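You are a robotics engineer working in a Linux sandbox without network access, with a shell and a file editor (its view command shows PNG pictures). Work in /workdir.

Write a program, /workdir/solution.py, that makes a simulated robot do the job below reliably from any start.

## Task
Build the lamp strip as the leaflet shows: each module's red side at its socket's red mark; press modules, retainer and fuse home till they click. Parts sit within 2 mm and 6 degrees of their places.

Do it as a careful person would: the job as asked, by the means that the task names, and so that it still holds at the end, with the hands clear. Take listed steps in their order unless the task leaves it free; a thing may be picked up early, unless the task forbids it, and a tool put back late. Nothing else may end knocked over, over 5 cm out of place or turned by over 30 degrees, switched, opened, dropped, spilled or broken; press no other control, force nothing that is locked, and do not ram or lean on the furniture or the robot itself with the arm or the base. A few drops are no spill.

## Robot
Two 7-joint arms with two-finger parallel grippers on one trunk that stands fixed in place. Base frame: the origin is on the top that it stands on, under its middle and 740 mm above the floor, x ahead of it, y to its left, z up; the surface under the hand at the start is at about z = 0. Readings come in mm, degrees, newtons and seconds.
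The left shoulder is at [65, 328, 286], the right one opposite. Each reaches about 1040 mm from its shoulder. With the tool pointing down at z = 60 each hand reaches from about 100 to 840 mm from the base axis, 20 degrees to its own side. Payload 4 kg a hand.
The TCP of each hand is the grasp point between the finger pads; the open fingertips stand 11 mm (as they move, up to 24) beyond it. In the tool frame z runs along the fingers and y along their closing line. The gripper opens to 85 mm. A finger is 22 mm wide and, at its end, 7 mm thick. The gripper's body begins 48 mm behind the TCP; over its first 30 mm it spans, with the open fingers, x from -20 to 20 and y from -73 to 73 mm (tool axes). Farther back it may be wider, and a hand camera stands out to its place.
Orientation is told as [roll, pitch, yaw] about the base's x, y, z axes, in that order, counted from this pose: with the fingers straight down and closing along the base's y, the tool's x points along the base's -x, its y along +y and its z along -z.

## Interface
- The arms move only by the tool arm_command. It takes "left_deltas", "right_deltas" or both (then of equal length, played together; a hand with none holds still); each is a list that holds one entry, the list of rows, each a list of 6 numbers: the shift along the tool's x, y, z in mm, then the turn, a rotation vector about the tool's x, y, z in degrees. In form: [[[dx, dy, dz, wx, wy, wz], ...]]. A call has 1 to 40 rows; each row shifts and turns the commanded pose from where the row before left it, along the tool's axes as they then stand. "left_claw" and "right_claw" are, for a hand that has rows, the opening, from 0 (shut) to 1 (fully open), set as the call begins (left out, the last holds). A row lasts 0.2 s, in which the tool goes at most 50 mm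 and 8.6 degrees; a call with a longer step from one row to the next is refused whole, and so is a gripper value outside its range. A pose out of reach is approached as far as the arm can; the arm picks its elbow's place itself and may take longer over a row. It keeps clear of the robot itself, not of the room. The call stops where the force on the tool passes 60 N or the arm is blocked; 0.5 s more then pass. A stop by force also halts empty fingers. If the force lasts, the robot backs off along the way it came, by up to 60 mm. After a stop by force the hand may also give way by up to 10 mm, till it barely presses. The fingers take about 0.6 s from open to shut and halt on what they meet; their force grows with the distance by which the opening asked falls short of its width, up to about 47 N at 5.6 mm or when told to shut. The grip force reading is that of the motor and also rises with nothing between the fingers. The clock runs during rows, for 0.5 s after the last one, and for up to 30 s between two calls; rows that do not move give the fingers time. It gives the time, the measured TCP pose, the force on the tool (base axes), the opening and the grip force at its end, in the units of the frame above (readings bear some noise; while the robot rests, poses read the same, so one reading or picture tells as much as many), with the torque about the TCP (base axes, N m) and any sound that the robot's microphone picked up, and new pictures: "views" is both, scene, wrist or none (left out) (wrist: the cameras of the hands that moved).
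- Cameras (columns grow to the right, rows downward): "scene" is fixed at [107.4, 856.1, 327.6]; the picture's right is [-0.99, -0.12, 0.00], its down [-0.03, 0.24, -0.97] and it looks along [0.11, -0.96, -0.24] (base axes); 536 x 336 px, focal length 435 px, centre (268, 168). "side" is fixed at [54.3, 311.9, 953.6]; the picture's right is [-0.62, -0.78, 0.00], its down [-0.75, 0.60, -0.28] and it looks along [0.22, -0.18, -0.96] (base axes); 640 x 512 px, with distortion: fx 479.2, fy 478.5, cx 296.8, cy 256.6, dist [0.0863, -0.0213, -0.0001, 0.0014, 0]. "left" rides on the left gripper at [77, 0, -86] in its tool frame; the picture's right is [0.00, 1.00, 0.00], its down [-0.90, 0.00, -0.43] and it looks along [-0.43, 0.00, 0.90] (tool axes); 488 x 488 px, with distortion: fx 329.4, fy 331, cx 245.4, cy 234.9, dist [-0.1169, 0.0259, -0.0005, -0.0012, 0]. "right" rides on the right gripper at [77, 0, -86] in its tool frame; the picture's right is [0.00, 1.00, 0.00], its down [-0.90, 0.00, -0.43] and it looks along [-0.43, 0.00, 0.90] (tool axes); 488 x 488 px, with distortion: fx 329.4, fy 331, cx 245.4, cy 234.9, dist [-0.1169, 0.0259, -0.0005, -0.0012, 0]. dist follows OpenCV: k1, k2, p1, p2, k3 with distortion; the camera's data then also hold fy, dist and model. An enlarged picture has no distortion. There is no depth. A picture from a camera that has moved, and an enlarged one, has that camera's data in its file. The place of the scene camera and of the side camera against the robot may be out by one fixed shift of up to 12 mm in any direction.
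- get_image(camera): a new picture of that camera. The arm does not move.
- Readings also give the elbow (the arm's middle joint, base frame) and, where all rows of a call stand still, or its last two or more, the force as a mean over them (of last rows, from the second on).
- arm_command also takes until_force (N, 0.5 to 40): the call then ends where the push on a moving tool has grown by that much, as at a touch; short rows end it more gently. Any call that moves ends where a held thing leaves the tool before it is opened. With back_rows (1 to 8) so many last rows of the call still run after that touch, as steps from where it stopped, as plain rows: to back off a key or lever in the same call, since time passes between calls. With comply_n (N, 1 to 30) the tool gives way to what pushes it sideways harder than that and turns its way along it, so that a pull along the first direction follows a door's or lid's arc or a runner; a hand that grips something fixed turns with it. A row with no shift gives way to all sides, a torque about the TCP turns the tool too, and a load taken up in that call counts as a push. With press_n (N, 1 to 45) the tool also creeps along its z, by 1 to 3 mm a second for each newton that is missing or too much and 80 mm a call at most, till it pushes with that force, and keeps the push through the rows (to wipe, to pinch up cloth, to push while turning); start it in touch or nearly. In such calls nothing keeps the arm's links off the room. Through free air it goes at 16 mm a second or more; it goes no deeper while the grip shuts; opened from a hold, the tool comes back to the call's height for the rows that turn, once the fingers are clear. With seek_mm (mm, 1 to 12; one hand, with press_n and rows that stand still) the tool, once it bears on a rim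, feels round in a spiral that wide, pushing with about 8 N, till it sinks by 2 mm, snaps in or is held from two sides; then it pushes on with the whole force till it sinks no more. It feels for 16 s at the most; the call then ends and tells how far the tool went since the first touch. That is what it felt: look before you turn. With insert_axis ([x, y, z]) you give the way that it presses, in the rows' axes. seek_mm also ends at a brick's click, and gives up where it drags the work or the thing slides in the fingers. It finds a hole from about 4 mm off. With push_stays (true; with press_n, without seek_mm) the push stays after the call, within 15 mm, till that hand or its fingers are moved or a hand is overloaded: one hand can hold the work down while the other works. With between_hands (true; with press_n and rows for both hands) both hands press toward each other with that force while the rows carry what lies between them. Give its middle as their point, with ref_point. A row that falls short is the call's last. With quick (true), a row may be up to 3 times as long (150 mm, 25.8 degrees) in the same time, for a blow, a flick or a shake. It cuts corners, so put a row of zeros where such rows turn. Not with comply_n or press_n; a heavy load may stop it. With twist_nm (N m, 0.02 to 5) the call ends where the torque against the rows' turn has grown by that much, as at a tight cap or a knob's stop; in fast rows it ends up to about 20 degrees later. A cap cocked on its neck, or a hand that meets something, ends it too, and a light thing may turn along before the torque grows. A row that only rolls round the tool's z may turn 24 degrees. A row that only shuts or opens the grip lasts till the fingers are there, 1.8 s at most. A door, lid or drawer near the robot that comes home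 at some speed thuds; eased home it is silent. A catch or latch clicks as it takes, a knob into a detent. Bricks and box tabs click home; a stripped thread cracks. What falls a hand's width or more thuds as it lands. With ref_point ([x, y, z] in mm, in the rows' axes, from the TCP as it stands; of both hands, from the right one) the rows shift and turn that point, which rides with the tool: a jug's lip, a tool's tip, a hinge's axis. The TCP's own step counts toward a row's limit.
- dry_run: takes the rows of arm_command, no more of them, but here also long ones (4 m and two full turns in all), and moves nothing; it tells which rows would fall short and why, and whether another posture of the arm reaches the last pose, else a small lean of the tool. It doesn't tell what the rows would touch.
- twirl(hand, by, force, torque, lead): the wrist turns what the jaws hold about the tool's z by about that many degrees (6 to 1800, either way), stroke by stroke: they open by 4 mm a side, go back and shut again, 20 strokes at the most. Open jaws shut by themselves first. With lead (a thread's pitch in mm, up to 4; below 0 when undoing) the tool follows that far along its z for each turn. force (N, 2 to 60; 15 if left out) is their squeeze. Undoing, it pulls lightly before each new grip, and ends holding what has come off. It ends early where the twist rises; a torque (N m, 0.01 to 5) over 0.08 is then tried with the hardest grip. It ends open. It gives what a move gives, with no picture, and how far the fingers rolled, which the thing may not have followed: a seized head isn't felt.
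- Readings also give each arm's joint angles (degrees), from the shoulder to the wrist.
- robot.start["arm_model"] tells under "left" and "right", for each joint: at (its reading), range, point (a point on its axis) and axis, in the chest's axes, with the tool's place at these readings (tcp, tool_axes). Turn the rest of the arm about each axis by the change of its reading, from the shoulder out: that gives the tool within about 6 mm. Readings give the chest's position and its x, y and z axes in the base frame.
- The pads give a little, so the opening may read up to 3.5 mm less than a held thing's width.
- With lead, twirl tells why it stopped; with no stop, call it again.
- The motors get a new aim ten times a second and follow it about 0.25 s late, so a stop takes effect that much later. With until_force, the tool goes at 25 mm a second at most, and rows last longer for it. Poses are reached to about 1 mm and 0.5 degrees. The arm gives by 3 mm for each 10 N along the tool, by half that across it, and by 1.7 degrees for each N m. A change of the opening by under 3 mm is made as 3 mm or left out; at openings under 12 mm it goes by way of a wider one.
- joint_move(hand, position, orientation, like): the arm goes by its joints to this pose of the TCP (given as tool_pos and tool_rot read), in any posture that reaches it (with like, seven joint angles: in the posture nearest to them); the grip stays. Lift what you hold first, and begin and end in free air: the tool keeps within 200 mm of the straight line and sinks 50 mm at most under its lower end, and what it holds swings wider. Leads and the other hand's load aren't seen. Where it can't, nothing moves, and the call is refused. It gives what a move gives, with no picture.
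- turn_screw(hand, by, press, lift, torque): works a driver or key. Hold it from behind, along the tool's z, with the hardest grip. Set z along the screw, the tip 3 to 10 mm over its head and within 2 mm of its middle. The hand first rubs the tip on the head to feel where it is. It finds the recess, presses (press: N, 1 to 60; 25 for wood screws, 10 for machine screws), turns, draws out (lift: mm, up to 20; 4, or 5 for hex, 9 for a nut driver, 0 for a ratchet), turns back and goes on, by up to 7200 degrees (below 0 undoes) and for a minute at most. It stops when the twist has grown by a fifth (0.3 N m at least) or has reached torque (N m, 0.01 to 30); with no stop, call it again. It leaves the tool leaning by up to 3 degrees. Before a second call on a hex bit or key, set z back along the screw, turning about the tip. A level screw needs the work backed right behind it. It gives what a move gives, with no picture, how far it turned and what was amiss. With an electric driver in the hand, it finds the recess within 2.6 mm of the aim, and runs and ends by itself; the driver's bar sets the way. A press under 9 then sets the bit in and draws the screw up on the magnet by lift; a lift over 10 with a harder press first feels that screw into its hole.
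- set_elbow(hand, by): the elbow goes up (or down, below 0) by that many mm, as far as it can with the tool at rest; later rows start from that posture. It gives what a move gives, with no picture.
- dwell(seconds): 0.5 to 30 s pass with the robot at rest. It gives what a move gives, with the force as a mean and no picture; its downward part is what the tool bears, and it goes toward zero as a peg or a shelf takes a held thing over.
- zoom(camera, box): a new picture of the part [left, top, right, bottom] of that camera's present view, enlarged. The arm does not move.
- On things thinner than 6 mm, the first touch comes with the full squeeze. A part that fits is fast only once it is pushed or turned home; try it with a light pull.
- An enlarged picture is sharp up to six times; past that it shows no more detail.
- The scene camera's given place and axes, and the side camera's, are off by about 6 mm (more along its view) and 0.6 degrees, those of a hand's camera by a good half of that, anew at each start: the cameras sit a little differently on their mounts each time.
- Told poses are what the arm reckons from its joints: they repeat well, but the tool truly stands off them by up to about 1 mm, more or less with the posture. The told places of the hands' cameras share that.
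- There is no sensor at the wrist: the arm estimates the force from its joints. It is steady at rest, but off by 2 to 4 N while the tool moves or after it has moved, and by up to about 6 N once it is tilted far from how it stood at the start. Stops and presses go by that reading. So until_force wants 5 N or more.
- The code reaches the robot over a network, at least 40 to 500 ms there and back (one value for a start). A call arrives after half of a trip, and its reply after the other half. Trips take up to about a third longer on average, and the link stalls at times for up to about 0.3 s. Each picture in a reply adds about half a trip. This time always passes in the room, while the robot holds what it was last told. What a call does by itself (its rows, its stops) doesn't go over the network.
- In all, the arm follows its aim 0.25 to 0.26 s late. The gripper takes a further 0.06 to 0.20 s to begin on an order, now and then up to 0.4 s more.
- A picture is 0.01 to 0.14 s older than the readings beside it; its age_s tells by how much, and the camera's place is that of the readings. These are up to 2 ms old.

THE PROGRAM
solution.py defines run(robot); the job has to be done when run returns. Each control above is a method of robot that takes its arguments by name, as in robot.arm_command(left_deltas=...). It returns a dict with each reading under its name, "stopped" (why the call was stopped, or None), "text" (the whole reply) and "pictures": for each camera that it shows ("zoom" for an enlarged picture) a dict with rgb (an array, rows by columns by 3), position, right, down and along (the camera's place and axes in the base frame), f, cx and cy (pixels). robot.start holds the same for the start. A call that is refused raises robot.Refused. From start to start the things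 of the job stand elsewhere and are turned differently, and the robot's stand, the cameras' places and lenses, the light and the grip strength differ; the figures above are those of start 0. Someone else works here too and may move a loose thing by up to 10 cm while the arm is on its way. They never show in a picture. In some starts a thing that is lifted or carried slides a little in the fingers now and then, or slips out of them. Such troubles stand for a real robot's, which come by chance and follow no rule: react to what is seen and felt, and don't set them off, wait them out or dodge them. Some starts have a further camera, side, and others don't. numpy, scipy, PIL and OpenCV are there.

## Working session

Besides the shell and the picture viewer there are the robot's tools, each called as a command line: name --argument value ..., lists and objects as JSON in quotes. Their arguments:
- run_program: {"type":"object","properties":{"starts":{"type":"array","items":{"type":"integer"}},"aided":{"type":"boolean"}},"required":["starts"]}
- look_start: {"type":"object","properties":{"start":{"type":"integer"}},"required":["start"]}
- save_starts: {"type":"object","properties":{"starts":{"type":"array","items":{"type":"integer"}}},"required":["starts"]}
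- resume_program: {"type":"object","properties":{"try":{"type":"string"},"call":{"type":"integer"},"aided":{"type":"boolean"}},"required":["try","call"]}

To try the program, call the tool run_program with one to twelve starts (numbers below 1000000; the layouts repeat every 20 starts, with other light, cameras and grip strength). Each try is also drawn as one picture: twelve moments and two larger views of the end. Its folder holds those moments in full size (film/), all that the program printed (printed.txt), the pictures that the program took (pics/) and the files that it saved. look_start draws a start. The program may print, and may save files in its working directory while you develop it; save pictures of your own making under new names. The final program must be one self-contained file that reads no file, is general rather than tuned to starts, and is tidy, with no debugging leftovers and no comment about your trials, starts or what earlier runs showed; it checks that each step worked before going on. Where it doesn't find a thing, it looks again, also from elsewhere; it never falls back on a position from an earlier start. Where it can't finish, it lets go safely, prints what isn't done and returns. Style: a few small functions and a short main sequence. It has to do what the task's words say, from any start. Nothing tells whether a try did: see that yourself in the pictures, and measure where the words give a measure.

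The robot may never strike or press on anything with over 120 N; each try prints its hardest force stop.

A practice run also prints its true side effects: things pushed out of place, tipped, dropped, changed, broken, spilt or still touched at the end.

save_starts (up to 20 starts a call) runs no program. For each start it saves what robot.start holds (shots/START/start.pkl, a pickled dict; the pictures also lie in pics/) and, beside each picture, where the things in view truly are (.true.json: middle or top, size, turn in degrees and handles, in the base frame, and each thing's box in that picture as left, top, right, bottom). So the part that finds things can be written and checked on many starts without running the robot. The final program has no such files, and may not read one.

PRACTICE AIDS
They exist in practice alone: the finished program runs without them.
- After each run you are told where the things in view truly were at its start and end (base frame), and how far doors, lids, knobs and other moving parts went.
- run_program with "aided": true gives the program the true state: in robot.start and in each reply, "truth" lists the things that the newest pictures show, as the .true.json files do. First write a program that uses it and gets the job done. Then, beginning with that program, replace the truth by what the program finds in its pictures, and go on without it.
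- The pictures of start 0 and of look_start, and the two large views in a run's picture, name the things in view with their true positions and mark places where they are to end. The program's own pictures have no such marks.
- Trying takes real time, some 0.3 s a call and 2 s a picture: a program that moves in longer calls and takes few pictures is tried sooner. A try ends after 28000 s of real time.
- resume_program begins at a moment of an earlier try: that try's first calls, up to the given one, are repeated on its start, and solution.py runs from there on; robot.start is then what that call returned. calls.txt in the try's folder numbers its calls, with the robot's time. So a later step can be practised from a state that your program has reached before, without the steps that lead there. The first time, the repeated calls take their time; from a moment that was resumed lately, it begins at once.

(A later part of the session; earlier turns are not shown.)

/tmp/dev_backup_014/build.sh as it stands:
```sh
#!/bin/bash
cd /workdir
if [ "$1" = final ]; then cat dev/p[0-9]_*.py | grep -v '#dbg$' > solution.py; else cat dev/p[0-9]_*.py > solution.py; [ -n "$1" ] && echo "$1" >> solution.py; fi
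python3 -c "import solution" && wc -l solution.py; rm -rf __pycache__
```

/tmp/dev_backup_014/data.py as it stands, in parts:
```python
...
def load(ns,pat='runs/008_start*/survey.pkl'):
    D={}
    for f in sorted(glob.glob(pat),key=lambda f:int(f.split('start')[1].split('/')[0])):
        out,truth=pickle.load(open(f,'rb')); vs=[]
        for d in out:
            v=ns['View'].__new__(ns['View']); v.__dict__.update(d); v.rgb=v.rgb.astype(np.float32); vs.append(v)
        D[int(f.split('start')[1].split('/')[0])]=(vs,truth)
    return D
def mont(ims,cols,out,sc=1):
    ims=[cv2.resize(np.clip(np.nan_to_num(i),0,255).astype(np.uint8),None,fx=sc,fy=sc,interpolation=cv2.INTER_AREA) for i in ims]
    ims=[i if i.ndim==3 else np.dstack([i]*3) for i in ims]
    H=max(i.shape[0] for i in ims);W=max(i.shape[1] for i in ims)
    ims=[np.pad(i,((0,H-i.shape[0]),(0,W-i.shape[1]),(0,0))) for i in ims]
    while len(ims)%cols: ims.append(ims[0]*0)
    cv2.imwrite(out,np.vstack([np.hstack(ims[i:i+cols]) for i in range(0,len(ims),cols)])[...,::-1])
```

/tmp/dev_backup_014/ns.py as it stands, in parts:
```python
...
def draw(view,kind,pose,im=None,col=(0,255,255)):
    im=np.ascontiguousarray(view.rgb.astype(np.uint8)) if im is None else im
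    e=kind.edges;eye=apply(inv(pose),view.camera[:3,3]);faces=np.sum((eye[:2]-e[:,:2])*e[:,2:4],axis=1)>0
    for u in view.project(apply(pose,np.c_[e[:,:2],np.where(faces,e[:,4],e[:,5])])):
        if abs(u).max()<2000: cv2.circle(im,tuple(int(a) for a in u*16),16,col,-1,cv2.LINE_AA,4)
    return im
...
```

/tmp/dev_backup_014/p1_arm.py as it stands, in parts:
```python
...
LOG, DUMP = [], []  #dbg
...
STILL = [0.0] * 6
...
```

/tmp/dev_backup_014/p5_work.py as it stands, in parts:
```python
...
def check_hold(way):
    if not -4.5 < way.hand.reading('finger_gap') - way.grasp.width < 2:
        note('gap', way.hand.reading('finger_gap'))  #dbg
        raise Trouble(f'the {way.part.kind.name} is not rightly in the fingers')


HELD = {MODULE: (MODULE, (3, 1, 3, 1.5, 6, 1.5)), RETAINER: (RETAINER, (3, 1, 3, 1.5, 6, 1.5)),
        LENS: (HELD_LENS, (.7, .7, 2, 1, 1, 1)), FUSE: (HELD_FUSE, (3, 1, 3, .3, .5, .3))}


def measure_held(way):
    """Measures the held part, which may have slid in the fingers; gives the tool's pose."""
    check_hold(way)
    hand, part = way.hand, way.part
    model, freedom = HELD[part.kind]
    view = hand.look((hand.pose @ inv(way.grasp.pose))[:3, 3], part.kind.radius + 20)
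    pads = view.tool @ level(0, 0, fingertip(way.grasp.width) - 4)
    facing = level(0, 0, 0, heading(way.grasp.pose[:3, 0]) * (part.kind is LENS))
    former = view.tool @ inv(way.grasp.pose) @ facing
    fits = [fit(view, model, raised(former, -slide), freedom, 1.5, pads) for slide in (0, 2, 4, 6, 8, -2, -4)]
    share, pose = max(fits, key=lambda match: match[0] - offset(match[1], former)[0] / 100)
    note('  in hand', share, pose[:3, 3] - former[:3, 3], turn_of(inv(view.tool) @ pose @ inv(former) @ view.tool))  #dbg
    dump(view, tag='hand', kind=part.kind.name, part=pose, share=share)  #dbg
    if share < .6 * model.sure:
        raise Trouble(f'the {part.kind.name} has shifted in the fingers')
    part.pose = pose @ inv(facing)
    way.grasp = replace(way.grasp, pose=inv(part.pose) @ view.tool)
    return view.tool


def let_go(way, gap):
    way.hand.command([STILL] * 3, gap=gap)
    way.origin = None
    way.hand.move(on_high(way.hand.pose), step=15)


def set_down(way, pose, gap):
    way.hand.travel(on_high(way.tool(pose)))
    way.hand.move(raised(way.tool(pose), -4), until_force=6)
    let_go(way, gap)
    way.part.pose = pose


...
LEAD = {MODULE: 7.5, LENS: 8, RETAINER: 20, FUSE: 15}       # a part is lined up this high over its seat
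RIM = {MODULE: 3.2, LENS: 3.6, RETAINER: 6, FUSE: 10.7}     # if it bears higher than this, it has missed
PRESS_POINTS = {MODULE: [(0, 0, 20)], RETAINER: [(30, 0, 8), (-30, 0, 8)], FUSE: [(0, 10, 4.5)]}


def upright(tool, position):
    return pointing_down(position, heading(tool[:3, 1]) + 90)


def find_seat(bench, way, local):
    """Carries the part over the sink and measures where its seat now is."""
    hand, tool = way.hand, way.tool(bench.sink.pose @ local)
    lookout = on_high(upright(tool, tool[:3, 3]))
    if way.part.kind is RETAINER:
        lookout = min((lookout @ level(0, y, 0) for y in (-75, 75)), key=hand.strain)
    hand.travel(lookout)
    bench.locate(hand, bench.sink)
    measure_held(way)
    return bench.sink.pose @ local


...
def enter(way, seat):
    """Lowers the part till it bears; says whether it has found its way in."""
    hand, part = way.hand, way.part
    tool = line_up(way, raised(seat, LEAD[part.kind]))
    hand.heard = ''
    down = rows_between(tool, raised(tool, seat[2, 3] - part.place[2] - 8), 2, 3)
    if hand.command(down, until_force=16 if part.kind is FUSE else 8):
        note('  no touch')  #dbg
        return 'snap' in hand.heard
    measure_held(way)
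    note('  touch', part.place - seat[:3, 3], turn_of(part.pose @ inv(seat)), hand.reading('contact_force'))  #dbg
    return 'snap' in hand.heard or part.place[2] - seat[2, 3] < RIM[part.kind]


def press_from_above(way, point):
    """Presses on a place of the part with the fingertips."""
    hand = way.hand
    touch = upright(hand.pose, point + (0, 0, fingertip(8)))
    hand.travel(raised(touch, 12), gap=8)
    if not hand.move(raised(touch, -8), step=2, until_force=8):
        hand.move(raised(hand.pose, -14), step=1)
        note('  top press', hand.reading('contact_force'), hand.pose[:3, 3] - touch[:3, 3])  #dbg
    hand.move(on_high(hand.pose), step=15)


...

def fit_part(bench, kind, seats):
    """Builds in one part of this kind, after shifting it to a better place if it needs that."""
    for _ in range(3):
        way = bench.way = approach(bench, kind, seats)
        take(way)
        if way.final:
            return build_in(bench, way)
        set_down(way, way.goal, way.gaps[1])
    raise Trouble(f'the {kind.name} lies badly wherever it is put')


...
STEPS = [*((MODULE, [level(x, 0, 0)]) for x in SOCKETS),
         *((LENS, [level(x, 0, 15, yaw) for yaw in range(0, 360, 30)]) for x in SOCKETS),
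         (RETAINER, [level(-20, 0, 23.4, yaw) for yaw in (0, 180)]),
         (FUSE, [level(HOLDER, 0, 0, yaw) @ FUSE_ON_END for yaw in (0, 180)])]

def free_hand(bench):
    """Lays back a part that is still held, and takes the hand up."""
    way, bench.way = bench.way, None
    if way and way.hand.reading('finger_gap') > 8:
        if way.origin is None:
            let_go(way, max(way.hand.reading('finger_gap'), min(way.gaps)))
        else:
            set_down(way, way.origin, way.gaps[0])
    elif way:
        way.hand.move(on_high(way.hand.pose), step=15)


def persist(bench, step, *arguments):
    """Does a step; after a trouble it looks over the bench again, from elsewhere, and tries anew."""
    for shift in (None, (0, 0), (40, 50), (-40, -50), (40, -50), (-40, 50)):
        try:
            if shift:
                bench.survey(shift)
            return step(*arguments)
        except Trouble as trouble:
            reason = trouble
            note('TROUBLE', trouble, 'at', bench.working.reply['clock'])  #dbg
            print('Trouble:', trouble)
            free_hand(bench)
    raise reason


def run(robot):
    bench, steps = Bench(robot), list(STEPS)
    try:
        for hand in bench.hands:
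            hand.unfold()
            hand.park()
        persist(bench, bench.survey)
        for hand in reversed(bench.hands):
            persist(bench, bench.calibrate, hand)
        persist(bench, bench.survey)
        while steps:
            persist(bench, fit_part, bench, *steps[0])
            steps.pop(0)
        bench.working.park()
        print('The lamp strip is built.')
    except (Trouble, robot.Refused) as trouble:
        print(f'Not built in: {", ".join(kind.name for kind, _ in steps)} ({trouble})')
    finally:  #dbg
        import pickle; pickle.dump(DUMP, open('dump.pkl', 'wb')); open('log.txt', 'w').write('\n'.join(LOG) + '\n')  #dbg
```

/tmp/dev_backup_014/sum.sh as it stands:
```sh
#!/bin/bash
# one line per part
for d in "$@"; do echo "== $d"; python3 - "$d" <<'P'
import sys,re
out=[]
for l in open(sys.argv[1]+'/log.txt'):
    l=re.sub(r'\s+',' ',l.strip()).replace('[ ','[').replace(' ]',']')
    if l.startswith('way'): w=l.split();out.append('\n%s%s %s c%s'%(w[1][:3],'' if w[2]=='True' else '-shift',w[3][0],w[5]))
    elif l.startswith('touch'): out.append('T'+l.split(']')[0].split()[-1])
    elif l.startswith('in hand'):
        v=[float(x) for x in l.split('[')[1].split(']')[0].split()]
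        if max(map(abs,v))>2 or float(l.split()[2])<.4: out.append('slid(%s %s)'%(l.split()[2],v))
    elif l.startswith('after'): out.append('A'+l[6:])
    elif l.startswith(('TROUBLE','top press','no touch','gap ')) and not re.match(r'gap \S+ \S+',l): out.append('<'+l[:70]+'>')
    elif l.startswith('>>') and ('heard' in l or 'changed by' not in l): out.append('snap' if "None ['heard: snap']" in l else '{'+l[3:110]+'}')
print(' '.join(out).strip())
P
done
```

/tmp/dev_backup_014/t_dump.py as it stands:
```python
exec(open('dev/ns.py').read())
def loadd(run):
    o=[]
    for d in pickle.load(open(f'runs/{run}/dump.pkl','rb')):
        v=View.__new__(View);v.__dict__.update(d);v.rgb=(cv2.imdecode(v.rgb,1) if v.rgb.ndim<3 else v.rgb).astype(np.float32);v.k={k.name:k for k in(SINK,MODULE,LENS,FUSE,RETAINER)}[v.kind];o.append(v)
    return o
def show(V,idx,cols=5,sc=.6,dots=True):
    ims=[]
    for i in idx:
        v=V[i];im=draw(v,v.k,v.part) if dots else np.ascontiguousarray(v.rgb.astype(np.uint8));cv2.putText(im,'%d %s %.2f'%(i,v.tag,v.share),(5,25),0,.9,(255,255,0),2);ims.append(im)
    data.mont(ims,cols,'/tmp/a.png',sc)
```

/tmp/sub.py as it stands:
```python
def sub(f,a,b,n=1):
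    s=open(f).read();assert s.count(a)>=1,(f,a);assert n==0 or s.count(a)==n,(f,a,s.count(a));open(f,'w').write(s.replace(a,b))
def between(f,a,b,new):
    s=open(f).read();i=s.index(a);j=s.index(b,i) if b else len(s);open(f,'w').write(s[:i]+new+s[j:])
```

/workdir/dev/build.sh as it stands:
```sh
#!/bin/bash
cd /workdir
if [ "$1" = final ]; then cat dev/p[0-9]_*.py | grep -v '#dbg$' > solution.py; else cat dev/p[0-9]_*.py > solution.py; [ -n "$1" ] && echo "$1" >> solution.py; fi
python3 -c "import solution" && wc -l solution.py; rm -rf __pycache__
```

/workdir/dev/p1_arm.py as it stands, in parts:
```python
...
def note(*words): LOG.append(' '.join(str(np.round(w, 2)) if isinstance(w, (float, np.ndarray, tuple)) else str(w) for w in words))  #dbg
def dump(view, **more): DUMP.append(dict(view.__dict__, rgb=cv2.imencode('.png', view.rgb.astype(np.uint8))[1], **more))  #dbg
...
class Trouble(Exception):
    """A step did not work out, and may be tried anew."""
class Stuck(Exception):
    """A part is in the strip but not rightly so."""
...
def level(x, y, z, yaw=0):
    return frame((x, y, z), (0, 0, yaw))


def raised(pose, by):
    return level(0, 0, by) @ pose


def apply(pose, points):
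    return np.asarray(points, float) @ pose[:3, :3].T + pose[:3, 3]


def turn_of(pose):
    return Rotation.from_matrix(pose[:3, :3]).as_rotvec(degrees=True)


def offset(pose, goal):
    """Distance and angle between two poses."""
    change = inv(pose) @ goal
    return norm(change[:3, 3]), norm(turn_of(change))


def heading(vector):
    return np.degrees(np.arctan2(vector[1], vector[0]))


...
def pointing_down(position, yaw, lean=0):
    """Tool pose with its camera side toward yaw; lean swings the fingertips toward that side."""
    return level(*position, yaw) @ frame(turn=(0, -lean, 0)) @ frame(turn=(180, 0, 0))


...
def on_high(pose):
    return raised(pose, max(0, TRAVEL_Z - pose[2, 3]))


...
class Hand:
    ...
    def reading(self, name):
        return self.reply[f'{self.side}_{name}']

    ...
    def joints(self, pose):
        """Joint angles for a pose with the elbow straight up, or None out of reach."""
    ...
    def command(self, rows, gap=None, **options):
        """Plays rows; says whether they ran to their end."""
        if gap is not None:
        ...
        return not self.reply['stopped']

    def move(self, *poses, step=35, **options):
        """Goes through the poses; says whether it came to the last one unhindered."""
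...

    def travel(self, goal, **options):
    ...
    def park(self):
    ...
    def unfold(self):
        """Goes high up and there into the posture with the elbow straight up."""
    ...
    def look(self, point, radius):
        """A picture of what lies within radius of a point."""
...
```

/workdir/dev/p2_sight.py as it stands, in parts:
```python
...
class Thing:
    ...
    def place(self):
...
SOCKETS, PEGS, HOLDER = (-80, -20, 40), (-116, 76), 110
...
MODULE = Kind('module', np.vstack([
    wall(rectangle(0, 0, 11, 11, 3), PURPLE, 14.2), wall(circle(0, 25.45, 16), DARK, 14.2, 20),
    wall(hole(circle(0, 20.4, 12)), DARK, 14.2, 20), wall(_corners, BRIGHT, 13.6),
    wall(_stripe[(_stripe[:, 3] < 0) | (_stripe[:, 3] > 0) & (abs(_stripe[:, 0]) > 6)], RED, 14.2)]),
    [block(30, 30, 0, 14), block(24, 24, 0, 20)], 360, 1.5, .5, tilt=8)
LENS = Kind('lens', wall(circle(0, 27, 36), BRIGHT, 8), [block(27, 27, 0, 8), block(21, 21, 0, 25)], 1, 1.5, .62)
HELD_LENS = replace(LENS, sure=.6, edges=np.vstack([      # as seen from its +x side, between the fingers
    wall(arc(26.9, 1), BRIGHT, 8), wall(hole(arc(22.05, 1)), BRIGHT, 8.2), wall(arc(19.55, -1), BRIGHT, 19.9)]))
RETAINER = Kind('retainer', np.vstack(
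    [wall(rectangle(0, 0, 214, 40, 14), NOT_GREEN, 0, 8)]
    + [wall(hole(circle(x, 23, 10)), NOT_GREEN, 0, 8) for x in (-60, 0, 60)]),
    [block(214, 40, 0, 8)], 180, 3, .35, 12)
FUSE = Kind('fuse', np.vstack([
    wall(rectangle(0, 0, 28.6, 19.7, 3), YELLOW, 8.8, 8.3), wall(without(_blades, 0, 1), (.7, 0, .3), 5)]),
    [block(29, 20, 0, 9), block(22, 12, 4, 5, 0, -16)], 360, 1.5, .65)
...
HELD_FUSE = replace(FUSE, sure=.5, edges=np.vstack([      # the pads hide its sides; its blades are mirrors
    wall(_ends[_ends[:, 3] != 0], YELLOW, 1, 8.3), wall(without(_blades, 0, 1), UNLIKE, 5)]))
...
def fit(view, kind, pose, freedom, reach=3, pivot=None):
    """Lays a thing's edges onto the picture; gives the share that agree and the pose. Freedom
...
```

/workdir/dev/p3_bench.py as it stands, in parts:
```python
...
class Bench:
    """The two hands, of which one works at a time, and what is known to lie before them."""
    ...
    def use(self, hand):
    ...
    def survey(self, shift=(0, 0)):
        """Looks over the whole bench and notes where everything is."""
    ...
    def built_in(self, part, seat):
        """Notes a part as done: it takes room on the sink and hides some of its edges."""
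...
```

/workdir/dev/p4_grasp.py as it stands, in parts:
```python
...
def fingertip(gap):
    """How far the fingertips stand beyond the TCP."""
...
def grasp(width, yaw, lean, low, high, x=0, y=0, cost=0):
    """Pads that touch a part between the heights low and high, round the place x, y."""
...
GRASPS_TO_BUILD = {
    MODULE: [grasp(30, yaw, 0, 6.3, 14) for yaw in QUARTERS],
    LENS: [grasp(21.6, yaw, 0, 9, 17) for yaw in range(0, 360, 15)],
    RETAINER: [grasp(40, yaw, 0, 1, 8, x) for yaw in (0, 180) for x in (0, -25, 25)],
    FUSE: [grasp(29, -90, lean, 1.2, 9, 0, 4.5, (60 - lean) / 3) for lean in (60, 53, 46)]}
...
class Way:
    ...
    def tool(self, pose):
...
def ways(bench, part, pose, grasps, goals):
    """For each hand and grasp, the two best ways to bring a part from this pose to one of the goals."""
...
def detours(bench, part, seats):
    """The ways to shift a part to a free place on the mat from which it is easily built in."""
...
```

```bash
cd /workdir/dev; python3 - <<'E'
exec(open('/tmp/sub.py').read())
f='p5_work.py'
between(f,"HELD = {","def let_go(",'''HELD = {MODULE: (MODULE, (3, 1, 3, 1.5, 6, 1.5)), RETAINER: (RETAINER, (3, 1, 3, 1.5, 6, 1.5)),
        LENS: (HELD_LENS, (.4, .7, 3, .3, .3, .3)), FUSE: (HELD_FUSE, (3, 1, 3, .3, .5, .3))}
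UP_AND_DOWN = (.05, .05, 3, .05, .05, .05)


def upright(tool, position):
    return pointing_down(position, heading(tool[:3, 1]) + 90)


def measure_held(way, bearing=False):
    """Measures the held part, which may have slid in the fingers; gives the tool's pose.
    A part that bears on the strip is half hidden, so only its height is measured."""
    check_hold(way)
    hand, part = way.hand, way.part
    model, freedom = HELD[part.kind]
    view = hand.look((hand.pose @ inv(way.grasp.pose))[:3, 3], part.kind.radius + 20)
    pads = upright(view.tool, apply(view.tool, (0, 0, fingertip(way.grasp.width) - 4)))
    facing = level(0, 0, 0, heading(way.grasp.pose[:3, 0]) * (part.kind is LENS))
    former = view.tool @ inv(way.grasp.pose) @ facing
    fits = [fit(view, model, raised(former, -slide), UP_AND_DOWN if bearing else freedom, 1.5, pads)
            for slide in (0, 2, 4, 6, 8, -2, -4)]
    share, pose = max(fits, key=lambda match: match[0] - offset(match[1], former)[0] / 100)
    note('  in hand', share, pose[:3, 3] - former[:3, 3], turn_of(inv(view.tool) @ pose @ inv(former) @ view.tool))  #dbg
    dump(view, tag='hand', kind=part.kind.name, part=pose, share=share)  #dbg
    if share < .6 * model.sure:
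        if not bearing:
            raise Trouble(f'the {part.kind.name} has shifted in the fingers')
        pose = former
    part.pose = pose @ inv(facing)
    way.grasp = replace(way.grasp, pose=inv(part.pose) @ view.tool)
    return view.tool


''')
sub(f,'''def upright(tool, position):
    return pointing_down(position, heading(tool[:3, 1]) + 90)


def find_seat''','def find_seat')
sub(f,"LENS: 3.6,","LENS: 3.2,")
sub(f,"return 'snap' in hand.heard\n    measure_held(way)","return hand.clicked\n    measure_held(way, bearing=True)")
sub(f,"return 'snap' in hand.heard or","return hand.clicked or")
between(f,"def press_from_above","def fit_part",'''def press(hand):
    hand.command([STILL] * 12, press_n=45, insert_axis=(-hand.pose[2, :3]).tolist())


def press_from_above(hand, point):
    """Presses on a place with the fingertips."""
    touch = upright(hand.pose, point + (0, 0, fingertip(8)))
    hand.travel(raised(touch, 14), gap=8)
    if not hand.move(raised(touch, -4), step=2, until_force=8):
        press(hand)
        note('  top press', hand.reading('contact_force'), hand.pose[:3, 3] - touch[:3, 3])  #dbg
    hand.move(on_high(hand.pose), step=15)


def press_home(way, seat):
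    """Presses the part in the grip and, if it has not clicked by that, from above."""
    hand, kind = way.hand, way.part.kind
    press(hand)
    note('  press', hand.reading('contact_force'), hand.reading('finger_gap'), (hand.pose @ inv(way.grasp.pose))[:3, 3] - seat[:3, 3])  #dbg
    let_go(way, way.gaps[1])
    for point in PRESS_POINTS[kind] * 3:
        if not hand.clicked:
            press_from_above(hand, apply(seat, point))
    return hand.clicked


def lay_in(way, seat):
    """Lets the part go, and looks from up to three sides whether it lies in its seat."""
    hand, kind = way.hand, way.part.kind
    let_go(way, way.gaps[1])
    above = hand.pose
    for roll in (0, 60, -60):
        hand.move(above @ level(0, 0, 0, roll))
        view = hand.look(seat[:3, 3], kind.radius + 40)
        share, pose = fit(view, kind, seat, (3, 3, .3, .1, .1, .1), 2)
        dump(view, tag='after', kind=kind.name, part=pose, share=share, seat=seat)  #dbg
        note('  after', share, (inv(seat) @ pose)[:3, 3])  #dbg
        if share > .5 and offset(pose, seat)[0] < 3:
            return True
    return False


def build_in(bench, way):
    kind, local = way.part.kind, inv(bench.sink.pose) @ way.goal
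    for nudge in NUDGES:
        seat = find_seat(bench, way, level(*nudge, 0) @ local)
        if enter(way, seat):
            break
    else:
        raise Trouble(f'the {kind.name} does not go in')
    if not (press_home if kind in PRESS_POINTS else lay_in)(way, seat):
        raise Stuck(f'the {kind.name} is not home')
    bench.built_in(way.part, local)


''')
sub(f,"PRESS_POINTS = {","NUDGES = ((0, 0), (0, 0), (1.2, 0), (-1.2, 0), (0, 1), (0, -1))\nPRESS_POINTS = {")
between(f,"def free_hand","def persist",'''def free_hand(bench):
    """Lays back a part that is still held, and takes the hand up."""
    way, bench.way = bench.way, None
    if way is None:
        return
    gap = way.hand.reading('finger_gap')
    if way.origin is not None and gap > 8:
        with suppress(Trouble):
            return set_down(way, way.origin, way.gaps[0])
        way.hand.move(raised(way.hand.pose, -way.hand.pose[2, 3]), until_force=6)
    let_go(way, max(gap, min(way.gaps)))


''')
between(f,"def run(",None,'''def get_ready(bench):
    for hand in bench.hands:
        hand.unfold()
        hand.park()
    persist(bench, bench.survey)
    for hand in reversed(bench.hands):
        persist(bench, bench.calibrate, hand)
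    persist(bench, bench.survey)


def run(robot):
    bench, steps = Bench(robot), list(STEPS)
    try:
        get_ready(bench)
        while steps:
            persist(bench, fit_part, bench, *steps[0])
            steps.pop(0)
        print('The lamp strip is built.')
    except (Trouble, Stuck) as trouble:
        print(f'Not built in: {", ".join(kind.name for kind, _ in steps)} ({trouble})')
    finally:  #dbg
        import pickle; pickle.dump(DUMP, open('dump.pkl', 'wb')); open('log.txt', 'w').write('\\n'.join(LOG) + '\\n')  #dbg
    with suppress(Trouble):
        bench.use(bench.working or bench.hands[0]).park()
''')
E
./build.sh; cd ..; cat runs/014_start28/log.txt | tail -30 | cut -c1-200; cat runs/015_start28/printed.txt | cut -c1-250 | tail -30
```

```text
1033 solution.py
found stand 1.0 [416.5 -58.5   4.2] 0
found lens 1.0 [470.8  39.6   7. ] 0
found lens 0.92 [ 313.4 -204.7    5.7] 16
found lens 0.81 [276.7 -86.8   5.7] 6
way module False left cost 9.52 [44 44] [199. 339.   2.] [ 380. -128.    6.] lean 36 [ -9.  35.   0. 143.  -5.  25.   7.] [ 35.  52.   0.  94. -55.  46. -51.]
located module 0.71 [199.6 338.6   5.2] -83.4 moved 0.32
TROUBLE no hand can take the module at 335.8
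found heat sink 0.85 [295.2 141.5  35.7] -90
found retainer 0.86 [415.4 139.7  18.9] 90
found module 0.69 [199.8 339.5   2.6] -171
found fuse 1.0 [461.6 -73.5   6.1] 148
found stand 1.0 [416.2 -58.8   4.4] 0
found lens 1.0 [275.  -87.7   8.3] 0
found lens 0.94 [ 312.8 -205.4    5.7] 10
found lens 0.92 [470.2  38.6   5.7] -15
way module False left cost 9.64 [44 44] [200. 340.   3.] [ 378. -134.    6.] lean 36 [ -8.  34.   0. 143.  -4.  24.   4.] [ 36.  52.   0.  93. -55.  45. -52.]
located module 0.66 [199.5 338.9   5.2] -83.4 moved 0.67
TROUBLE no hand can take the module at 447.0
TROUBLE the right hand did not arrive (None) at 474.7
found heat sink 0.88 [294.3 141.1  37.4] -90
found retainer 0.83 [415.8 140.5  18.3] 90
found module 0.73 [200.  338.5   4. ] -82
found fuse 1.0 [462.2 -73.3   5.1] 148
found stand 1.0 [417.1 -59.    3.6] 0
found lens 1.0 [276.8 -86.6   5.7] -9
found lens 0.89 [ 313.3 -205.1    5.8] -4
found lens 0.89 [469.9  39.    5.7] -11
way module False left cost 9.16 [44 44] [200. 338.   4.] [471. 414.   6.] lean 36 [ -9.  35.   0. 142.  -5.  26.   7.] [-34.  51.   0.  97. -35.  59. -31.]
located module 0.66 [199.6 338.6   5.2] -83.4 moved 0.43
TROUBLE no hand can take the module at 490.3
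[440.0, -90.4, 328.6] [-124.6, -20.9, -120.0, 92.3, -44.2, 82.0, 101.7]
[-53.  11.   0.  99.   0.  70.  -0.] False (np.float64(18.334121195192342), np.float64(4.831752131614384))
['clock: 475.7', 'right_tool_pos: [296.6, -613.3, 283.7]', 'right_tool_rot: [0.2, 0.2, 132.3]', 'right_contact_force: [-0.1, 0.4, 0.2]', 'right_wrist_torque: [-0.06, 0.1, -0.24]', 'right_finger_gap: 85.2', 'right_grasp_force: 0.1', 'right_joint angle
False (np.float64(16.56049516167926), np.float64(4.391183429638427)) [-175.3, -36.4, -85.3, 98.8, -36.5, 84.9, 46.1]
```

```bash
cd /workdir; cat > dev/t_28.py <<'E'
exec(open('dev/t_dump.py').read())
V=loadd('014_start28')
sv=[i for i,v in enumerate(V) if v.tag=='survey']
class R: pass
r=R();r.start=pickle.load(open('shots/8/start.pkl','rb'))
b=Bench(r);b.overview=lambda *a:[V[i] for i in sv[4:8]];b.survey()
for h in b.hands: h.can_follow=lambda p:True;h.park=h.unfold=lambda:0
for x in SOCKETS[:2]: b.built_in(next(t for t in b.loose if t.kind is MODULE and abs(t.place[0]-200)+abs(t.place[1]-339)>20),level(x,0,0))
part=next(t for t in b.loose if t.kind is MODULE)
L=[v for v in V if v.tag=='locate' and v.kind=='module' and abs(v.part[0,3]-200)<10]
print([ (v.part[:3,3],v.part[:3,2]) for v in L]); print(b.mat[:3,3],b.mat_size)
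part.pose=L[0].part
seats=[b.sink.pose@level(40,0,0)]
for w in sorted(list(ways(b,part,part.pose,GRASPS_TO_BUILD[MODULE],seats))+detours(b,part,seats),key=lambda w:w.cost)[:20]:
    t=w.tool(part.pose);print(w.hand.side,round(w.cost,1),w.final,w.gaps,w.goal[:2,3].round(),round(np.degrees(np.arccos(-w.grasp.pose[2,2]))),np.round(w.hand.joints(t)),t[:3,2])
data.mont([draw(v,MODULE,v.part) for v in L[:3]],3,'/tmp/a.png',.8)
E
python3 dev/t_28.py
```

```text
[(array([199.67, 338.91,   5.01]), array([-0.29, -0.  ,  0.96])), (array([199.63, 338.65,   5.16]), array([-0.29, -0.  ,  0.96])), (array([199.63, 338.59,   5.21]), array([-0.29, -0.  ,  0.96])), (array([199.47, 338.95,   5.23]), array([-0.29, -0.  ,  0.96])), (array([199.59, 338.59,   5.2 ]), array([-0.29, -0.  ,  0.96]))]
[357. 140.   0.] [302.0, 696.0]
right 9.9 False (44, 44) [ 427. -173.] 12 [ 81.  68.   0.  42.   5.  71. -76.] [ 0.09 -0.02 -1.  ]
right 9.9 False (44, 44) [ 427. -173.] 12 [ 81.  68.   0.  42.   5.  71. -76.] [ 0.09 -0.02 -1.  ]
left 11.0 False (44, 44) [ 241. -173.] 48 [ -7.  40.   0. 134.  -2.  37.   3.] [-0.51 -0.09 -0.85]
left 11.5 False (44, 44) [ 380. -128.] 48 [ -7.  40.   0. 134.  -2.  37.   3.] [-0.51 -0.09 -0.85]
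left 13.0 False (44, 44) [ 380. -128.] 48 [ 66.  53.   0. 143.  43.  35. -37.] [ 0.11  0.74 -0.67]
left 14.0 False (44, 44) [ 380. -128.] 48 [ 66.  53.   0. 143.  43.  35. -37.] [ 0.11  0.74 -0.67]
right 15.9 False (44, 44) [ 427. -173.] 48 [ 77.  54.   0. 107.   7. -29.  19.] [ 0.11  0.74 -0.67]
right 20.1 False (44, 44) [ 427. -173.] 48 [ 77.  54.   0. 107.   7. -29.  19.] [ 0.11  0.74 -0.67]
```

View /tmp/a.png

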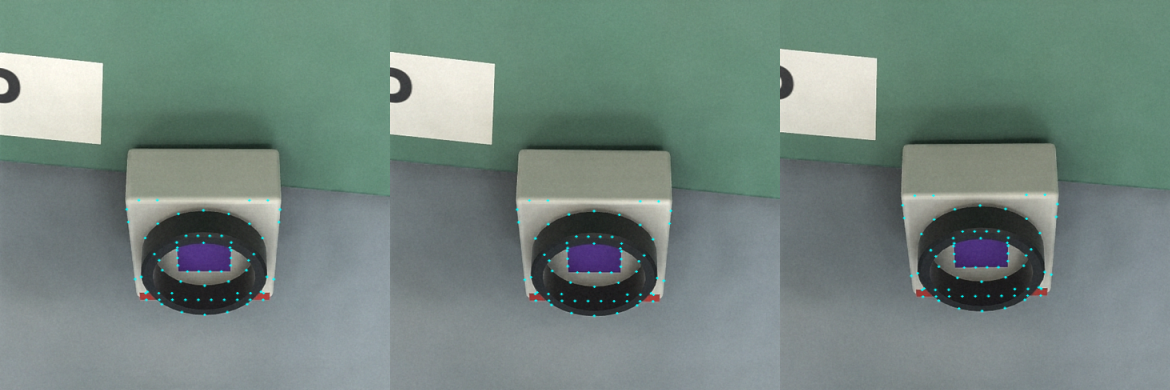

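```bash
cd /workdir; dev/build.sh
```

```text
1033 solution.py
```

run_program --starts '[28,32,33,34,35,36]'

```text
start 28: the program ran to its end; ended at 564 s after 303 calls; force stops 0; side effects: none; picture: runs/016_start28/film.png
truly, at the start (base frame, mm): finned heat sink middle [295.0, 140.0, 40.0], turned -90.0 degrees; frosted lens middle [275.0, -89.0, 19.0], turned 109.0 degrees; frosted lens middle [311.0, -207.0, 19.0], turned 63.0 degrees; frosted lens middle [470.0, 38.0, 19.0], turned 42.0 degrees; white lamp module middle [197.0, 338.0, 14.0], turned -83.0 degrees; white lamp module middle [362.0, 422.0, 16.0], turned -124.0 degrees; white lamp module middle [410.0, 296.0, 16.0], turned -38.0 degrees; black lens retainer middle [415.0, 140.0, 22.0], turned -90.0 degrees; yellow blade fuse middle [464.0, -70.0, 11.0], turned 62.0 degrees; lamp strip leaflet middle [628.0, 119.0, 133.0], turned -88.0 degrees; lamp strip kit board middle [355.0, 140.0, 10.0], turned -90.0 degrees
truly, at the end (base frame, mm): finned heat sink middle [294.0, 140.0, 40.0], turned -90.0 degrees; frosted lens middle [294.0, 160.0, 65.0], turned 138.0 degrees; frosted lens middle [294.0, 99.0, 65.0], turned 132.0 degrees; frosted lens middle [294.0, 220.0, 65.0], turned 134.0 degrees; white lamp module middle [293.0, 100.0, 48.0], turned -90.0 degrees; white lamp module middle [294.0, 160.0, 48.0], turned -90.0 degrees; white lamp module middle [294.0, 220.0, 48.0], turned -90.0 degrees; black lens retainer middle [294.0, 160.0, 66.0], turned -90.0 degrees; yellow blade fuse middle [294.0, 30.0, 55.0], turned -90.0 degrees; beige work t-shirt middle [375.0, 736.0, 41.0], its own corners (two of the hem, then the upper outer ends) [[239.0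, 780.0, 2.0], [375.0, 755.0, 1.0], [289.0, 659.0, 3.0], [305.0, 815.0, 1.0]], the middle of its top edge [515.0, 727.0, 9.0], 13% lying open
The lamp strip is built.

start 32: the program ran to its end; ended at 524 s after 294 calls; force stops 0; side effects: none; picture: runs/016_start32/film.png
truly, at the start (base frame, mm): finned heat sink middle [245.0, -10.0, 40.0], turned -90.0 degrees; frosted lens middle [105.0, -125.0, 13.0], turned -26.0 degrees; frosted lens middle [352.0, -308.0, 19.0], turned 44.0 degrees; frosted lens middle [327.0, -159.0, 19.0], turned -157.0 degrees; white lamp module middle [188.0, 177.0, 16.0], turned -113.0 degrees; white lamp module middle [317.0, 284.0, 16.0], turned -49.0 degrees; white lamp module middle [419.0, 120.0, 16.0], turned -51.0 degrees; black lens retainer middle [365.0, -10.0, 22.0], turned -90.0 degrees; yellow blade fuse middle [436.0, -226.0, 11.0], turned -117.0 degrees; lamp strip leaflet middle [578.0, -31.0, 133.0], turned -88.0 degrees; lamp strip kit board middle [305.0, -10.0, 10.0], turned -90.0 degrees
truly, at the end (base frame, mm): finned heat sink middle [243.0, -11.0, 40.0], turned -90.0 degrees; frosted lens middle [243.0, 9.0, 65.0], turned -32.0 degrees; frosted lens middle [243.0, -51.0, 65.0], turned 36.0 degrees; frosted lens middle [243.0, 69.0, 65.0], turned -115.0 degrees; white lamp module middle [243.0, 9.0, 48.0], turned -90.0 degrees; white lamp module middle [243.0, -51.0, 48.0], turned -90.0 degrees; white lamp module middle [243.0, 69.0, 48.0], turned -90.0 degrees; black lens retainer middle [243.0, 9.0, 66.0], turned -90.0 degrees; yellow blade fuse middle [244.0, -121.0, 55.0], turned -90.0 degrees; beige work t-shirt middle [325.0, 586.0, 41.0], its own corners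 (two of the hem, then the upper outer ends) [[189.0, 630.0, 2.0], [325.0, 605.0, 1.0], [239.0, 509.0, 3.0], [255.0, 665.0, 1.0]], the middle of its top edge [465.0, 577.0, 9.0], 13% lying open
Trouble: the lens has been moved
The lamp strip is built.

start 33: the program ran to its end; ended at 542 s after 282 calls; force stops 0; side effects: none; picture: runs/016_start33/film.png
truly, at the start (base frame, mm): finned heat sink middle [295.0, 90.0, 40.0], turned -90.0 degrees; frosted lens middle [135.0, 19.0, 13.0], turned -10.0 degrees; frosted lens middle [461.0, -160.0, 19.0], turned -94.0 degrees; frosted lens middle [370.0, -56.0, 19.0], turned -176.0 degrees; white lamp module middle [294.0, 314.0, 16.0], turned 38.0 degrees; white lamp module middle [335.0, 372.0, 16.0], turned 178.0 degrees; white lamp module middle [385.0, 280.0, 16.0], turned -110.0 degrees; black lens retainer middle [415.0, 90.0, 22.0], turned -90.0 degrees; yellow blade fuse middle [426.0, -62.0, 11.0], turned 95.0 degrees; lamp strip leaflet middle [629.0, 72.0, 133.0], turned -89.0 degrees; lamp strip kit board middle [355.0, 90.0, 10.0], turned -90.0 degrees
truly, at the end (base frame, mm): finned heat sink middle [293.0, 90.0, 40.0], turned -90.0 degrees; frosted lens middle [293.0, 50.0, 65.0], turned 40.0 degrees; frosted lens middle [293.0, 170.0, 65.0], turned 21.0 degrees; frosted lens middle [293.0, 110.0, 65.0], turned -98.0 degrees; white lamp module middle [293.0, 50.0, 48.0], turned -90.0 degrees; white lamp module middle [293.0, 110.0, 48.0], turned -90.0 degrees; white lamp module middle [293.0, 170.0, 48.0], turned -90.0 degrees; black lens retainer middle [293.0, 110.0, 66.0], turned -90.0 degrees; yellow blade fuse middle [294.0, -21.0, 55.0], turned -90.0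 degrees; beige work t-shirt middle [375.0, 686.0, 41.0], its own corners (two of the hem, then the upper outer ends) [[239.0, 730.0, 2.0], [375.0, 705.0, 1.0], [289.0, 609.0, 3.0], [305.0, 765.0, 1.0]], the middle of its top edge [515.0, 677.0, 9.0], 13% lying open
The lamp strip is built.

start 34: the program ran to its end; ended at 668 s after 352 calls; force stops 0; side effects: none; picture: runs/016_start34/film.png
truly, at the start (base frame, mm): finned heat sink middle [245.0, 140.0, 40.0], turned -90.0 degrees; frosted lens middle [166.0, 4.0, 19.0], turned -84.0 degrees; frosted lens middle [258.0, -206.0, 19.0], turned -100.0 degrees; frosted lens middle [246.0, -44.0, 19.0], turned -78.0 degrees; white lamp module middle [192.0, 333.0, 16.0], turned -11.0 degrees; white lamp module middle [298.0, 423.0, 16.0], turned 10.0 degrees; white lamp module middle [388.0, 361.0, 16.0], turned 69.0 degrees; black lens retainer middle [365.0, 140.0, 22.0], turned -90.0 degrees; yellow blade fuse middle [314.0, 58.0, 11.0], turned 3.0 degrees; lamp strip leaflet middle [571.0, 116.0, 133.0], turned -89.0 degrees; lamp strip kit board middle [305.0, 140.0, 10.0], turned -90.0 degrees; beige work t-shirt middle [325.0, 736.0, 41.0], its own corners (two of the hem, then the upper outer ends) [[189.0, 780.0, 2.0], [325.0, 755.0, 1.0], [239.0, 659.0, 3.0], [255.0, 815.0, 1.0]], the middle of its top edge [465.0, 727.0, 9.0], 13% lying open
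truly, at the end (base frame, mm): finned heat sink middle [244.0, 138.0, 40.0], turned -90.0 degrees; frosted lens middle [244.0, 218.0, 65.0], turned -24.0 degrees; frosted lens middle [244.0, 98.0, 65.0], turned -112.0 degrees; frosted lens middle [244.0, 158.0, 65.0], turned -77.0 degrees; white lamp module middle [244.0, 98.0, 48.0], turned -90.0 degrees; white lamp module middle [244.0, 158.0, 48.0], turned -90.0 degrees; white lamp module middle [243.0, 218.0, 48.0], turned -90.0 degrees; black lens retainer middle [244.0, 158.0, 66.0], turned -90.0 degrees; yellow blade fuse middle [244.0, 28.0, 55.0], turned -90.0 degrees; beige work t-shirt middle [325.0, 736.0, 41.0], its own corners (two of the hem, then the upper outer ends) [[189.0, 780.0, 2.0], [325.0, 755.0, 1.0], [239.0, 659.0, 3.0], [255.0, 815.0, 1.0]], the middle of its top edge [465.0, 727.0, 9.0], 13% lying open
Trouble: no hand can take the module
The lamp strip is built.

start 35: the program ran to its end; ended at 243 s after 84 calls; force stops 0; side effects: none; picture: runs/016_start35/film.png
truly, at the start (base frame, mm): finned heat sink middle [245.0, 140.0, 40.0], turned -90.0 degrees; frosted lens middle [233.0, -129.0, 19.0], turned 55.0 degrees; frosted lens middle [351.0, -106.0, 19.0], turned 12.0 degrees; frosted lens middle [420.0, -17.0, 19.0], turned 92.0 degrees; white lamp module middle [141.0, 303.0, 14.0], turned 53.0 degrees; white lamp module middle [248.0, 439.0, 16.0], turned -57.0 degrees; white lamp module middle [333.0, 282.0, 16.0], turned -129.0 degrees; black lens retainer middle [365.0, 140.0, 22.0], turned -90.0 degrees; yellow blade fuse middle [297.0, -8.0, 11.0], turned 99.0 degrees; lamp strip leaflet middle [585.0, 148.0, 133.0], turned -89.0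 degrees; lamp strip kit board middle [305.0, 140.0, 10.0], turned -90.0 degrees; beige work t-shirt middle [325.0, 736.0, 41.0], its own corners (two of the hem, then the upper outer ends) [[189.0, 780.0, 2.0], [325.0, 755.0, 1.0], [239.0, 659.0, 3.0], [255.0, 815.0, 1.0]], the middle of its top edge [465.0, 727.0, 9.0], 13% lying open
truly, at the end (base frame, mm): finned heat sink middle [245.0, 139.0, 40.0], turned -90.0 degrees; frosted lens middle [233.0, -129.0, 19.0], turned 55.0 degrees; frosted lens middle [351.0, -106.0, 19.0], turned 12.0 degrees; frosted lens middle [420.0, -17.0, 19.0], turned 92.0 degrees; white lamp module middle [141.0, 303.0, 14.0], turned 53.0 degrees; white lamp module middle [248.0, 439.0, 16.0], turned -57.0 degrees; white lamp module middle [244.0, 219.0, 48.0], turned -90.0 degrees; black lens retainer middle [365.0, 140.0, 22.0], turned -90.0 degrees; yellow blade fuse middle [297.0, -8.0, 11.0], turned 99.0 degrees; lamp strip kit board middle [305.0, 140.0, 10.0], turned -90.0 degrees; beige work t-shirt middle [325.0, 736.0, 41.0], its own corners (two of the hem, then the upper outer ends) [[189.0, 780.0, 2.0], [325.0, 755.0, 1.0], [239.0, 659.0, 3.0], [255.0, 815.0, 1.0]], the middle of its top edge [465.0, 727.0, 9.0], 13% lying open
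Trouble: something is in the way over the module
Trouble: the right hand did not arrive (None)
Trouble: the right hand did not arrive (None)
Trouble: the right hand did not arrive (None)
Trouble: the right hand did not arrive (None)
Trouble: the right hand did not arrive (None)
Not built in: module, module, lens, lens, lens, retainer, fuse (the right hand did not arrive (None))

start 36: the program ran to its end; ended at 532 s after 301 calls; force stops 0; side effects: none; picture: runs/016_start36/film.png
truly, at the start (base frame, mm): finned heat sink middle [248.0, -6.0, 40.0], turned -89.0 degrees; frosted lens middle [212.0, -332.0, 19.0], turned 111.0 degrees; frosted lens middle [423.0, -274.0, 19.0], turned -138.0 degrees; frosted lens middle [430.0, -217.0, 19.0], turned -11.0 degrees; white lamp module middle [180.0, 231.0, 16.0], turned 30.0 degrees; white lamp module middle [238.0, 259.0, 16.0], turned -4.0 degrees; white lamp module middle [310.0, 162.0, 16.0], turned -152.0 degrees; black lens retainer middle [368.0, -4.0, 22.0], turned -89.0 degrees; yellow blade fuse middle [421.0, -40.0, 11.0], turned -136.0 degrees; lamp strip leaflet middle [581.0, -21.0, 133.0], turned -90.0 degrees; lamp strip kit board middle [308.0, -5.0, 10.0], turned -89.0 degrees
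truly, at the end (base frame, mm): finned heat sink middle [246.0, -7.0, 40.0], turned -89.0 degrees; frosted lens middle [246.0, -47.0, 65.0], turned 77.0 degrees; frosted lens middle [246.0, 13.0, 65.0], turned -79.0 degrees; frosted lens middle [245.0, 73.0, 65.0], turned 79.0 degrees; white lamp module middle [246.0, -47.0, 48.0], turned -89.0 degrees; white lamp module middle [245.0, 13.0, 48.0], turned -89.0 degrees; white lamp module middle [245.0, 73.0, 48.0], turned -90.0 degrees; black lens retainer middle [245.0, 13.0, 66.0], turned -90.0 degrees; yellow blade fuse middle [247.0, -117.0, 55.0], turned 91.0 degrees; beige work t-shirt middle [325.0, 586.0, 41.0], its own corners (two of the hem, then the upper outer ends) [[189.0, 630.0, 2.0], [325.0, 605.0, 1.0], [239.0, 509.0, 3.0], [255.0, 665.0, 1.0]], the middle of its top edge [464.0, 577.0, 9.0], 13% lying open
Trouble: the left hand did not arrive (stopped in row 19 (left hand): the held thing left the tool; the commanded pose is now the measured one)
The lamp strip is built.
```

```bash
cd /workdir; dev/sum.sh runs/016_start* | cut -c1-330
```

```text
== runs/016_start28
mod l c3.21 slid(0.67 [0.04, -0.09, -2.35]) T0.87 snap 
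mod l c2.51 {230.2 stopped in row 7 (left hand): the force on the tool changed by as much as was asked ['heard: snap']} T0.37 
mod-shift l c10.55 
mod-shift l c9.06 slid(0.33 [1.18, 0.49, -0.95]) 
mod l c1.59 slid(0.66 [0.01, 0.02, -2.64]) T0.79 snap 
len r c1.79 T0.71 A0.83 [0. -0.03 0.03] 
len r c1.18 T0.45 A0.81 [-0.11 0.07 -0.02] 
len r c1.82 T1.2 A0.78 [-0.74 -0.29 0.11] 
ret r c0.4 T0.88 snap 
fus-shift r c16.84 
fus l c12.21 T3.62 snap
== runs/016_start32
mod l c2.05 T1.05 snap 
mod r c2.2 T0.66 snap 
mod r c2.33 T0.87 snap 
len r c1.41 T0.79 A0.86 [-0.22 -0.22 0.06] 
len r c1.72 <TROUBLE the lens has been moved at 304.1> 
len l c0.8 T0.14 A0.97 [-0.2 -0.33 -0.04] 
len l c3.15 T0.61 A0.92 [-0.27 0.22 0.03] 
ret l c0.53 T2.19 snap 
fus-shift r c15.06 
fus l c11.7 T12.6 T2.9 snap
== runs/016_start33
mod l c3.33 T1.13 snap 
mod l c3.39 T1.38 snap 
mod-shift l c6.1 
mod l c1.2 {296.6 stopped in row 6 (left hand): the force on the tool changed by as much as was asked ['heard: snap']} T-0.07 
len r c1.7 T0.97 A0.81 [-0.17 -0.16 0.06] 
len r c0.76 T0.59 A0.78 [0.08 -0.24 0.02] 
len r c1.01 T0.81 A0.78 [-0.17 -0.14 0.04] 
ret r c0.35 T0.75 snap 
fus-shift r c13.39 
fus l c12.15 T2.96 snap
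== runs/016_start34
<TROUBLE no hand can take the module at 118.0> 
mod r c5.89 
mod-shift l c5.87 
mod r c2.24 T1.4 snap 
mod l c8.04 
mod l c4.57 T0.8 snap 
mod-shift r c8.41 
mod r c1.57 {432.4 stopped in row 8 (right hand): the force on the tool changed by as much as was asked ['heard: snap']} T-0.44 
len r c1.05 T0.24 A0.86 [-0.13 -0.03 -0.02] 
len r c1.03 T0.63 A0.86 [-0.25 0.31 0.04] 
len l c2.42 T0.24 A0.97 [0.34 0.18 0.02] 
ret r c1.35 slid(0.36 [0.11, 0.72, -0.2]) slid(0.35 [-0.1, 0.01, 0.01]) T0.95 snap 
fus-shift r c13.95 
fus l c12.08 T3.47 snap
== runs/016_start35
mod r c3.34 T0.77 snap 
mod-shift r c6.84 <TROUBLE something is in the way over the module at 233.5> <TROUBLE the right hand did not arrive (None) at 237.7> <TROUBLE the right hand did not arrive (None) at 238.8> <TROUBLE the right hand did not arrive (None) at 239.8> <TROUBLE the right hand did not arrive (None) at 240.8> <TROUBLE the right hand did n
== runs/016_start36
mod r c2.0 {189.9 stopped in row 8 (right hand): the force on the tool changed by as much as was asked ['heard: snap']} T-0.15 
mod r c1.49 {221.2 stopped in row 7 (right hand): the force on the tool changed by as much as was asked ['heard: snap']} T0.73 
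mod r c3.64 T1.18 snap 
len r c0.88 T0.85 A0.75 [-0.42 -0.06 0.02] 
len r c0.99 T0.34 A0.81 [-0.08 -0.32 0.03] 
len l c3.72 T0.51 A0.97 [-0.12 0.44 -0.02] 
ret l c0.64 T1.63 snap 
fus-shift l c13.71 {416.2 stopped in row 19 (left hand): the held thing left the tool ['heard: thud']} <TROUBLE the left hand did not arrive (stopped in row 19 (left hand): t> 
fus-shift l c15.28 
fus l c10.64 slid(1.0 [-0.14, 2.24, -1.76]) T4.09 snap
```

```bash
cd /workdir; tail -22 runs/016_start35/log.txt | cut -c1-220; tail -32 runs/016_start35/calls.txt | cut -c1-200
```

```text
  hover 0.99 [0.73 0.39] [332.38 281.07   5.3 ]
  gap 30.0 48.7 [-1.0, 1.3, 1.5]
  in hand 0.76 [-0.61 -0.61 -0.5 ] [ 0.35 -0.26 -0.14]
located heat sink 0.63 [244.1 139.3  37. ] -90.1 moved 0.56
  in hand 0.69 [ 0.04 -0.06 -0.08] [-0.11 -0.07  0.02]
  in hand 0.69 [ 0.01 -0.07 -0.04] [-0.01 -0.09  0.01]
  miss [-0.34 -1.55  2.03] [ 0.01 -0.24 -0.01]
  in hand 0.71 [-0.    0.02  0.01] [-0.03  0.01 -0.  ]
  miss [-0.16 -0.31 -0.21] [-0.16  0.24  0.  ]
     >> 206.6 stopped in row 7 (right hand): the force on the tool changed by as much as was asked []
  in hand 0.7 [ 0.   -0.    0.01] [ 0.  0. -0.]
  touch [-0.09  0.12  0.77] [-0.14  0.21  0.01] [-0.4, 0.9, 2.1]
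     >> 210.5 None ['heard: snap']
  press [-3.7, -15.2, 44.5] 30.0 [0.68 1.06 0.38]
way module False right cost 6.84 [44 44] [142. 302.   3.] [ 374. -175.    6.] lean 24 [ 75.  54.   0.  79. -26.  39. -91.] [ 35.  45.   0. 103.  12.  55.  16.]
located module 0.9 [142.9 301.7   3. ] 53.2 moved 0.85
TROUBLE something is in the way over the module at 233.5
TROUBLE the right hand did not arrive (None) at 237.7
TROUBLE the right hand did not arrive (None) at 238.8
TROUBLE the right hand did not arrive (None) at 239.8
TROUBLE the right hand did not arrive (None) at 240.8
TROUBLE the right hand did not arrive (None) at 241.9
53 186.8 s zoom
54 189.0 s arm_command
55 190.9 s arm_command
56 192.4 s arm_command
57 192.7 s zoom
58 195.5 s arm_command
59 195.8 s zoom
60 197.2 s zoom
61 198.7 s arm_command
62 201.8 s arm_command
63 202.2 s zoom
64 203.6 s arm_command
65 203.9 s zoom
66 206.6 s arm_command
67 206.9 s zoom
68 210.5 s arm_command
69 213.0 s arm_command
70 214.8 s arm_command
71 222.2 s dry_run
72 227.6 s arm_command
73 227.9 s zoom
74 228.9 s zoom
75 231.1 s arm_command
76 233.5 s arm_command
77 235.0 s arm_command
78 236.2 s arm_command
79 237.7 s arm_command
80 238.8 s arm_command
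81 239.8 s arm_command
82 240.8 s arm_command
83 241.9 s arm_command
84 242.9 s arm_command
```

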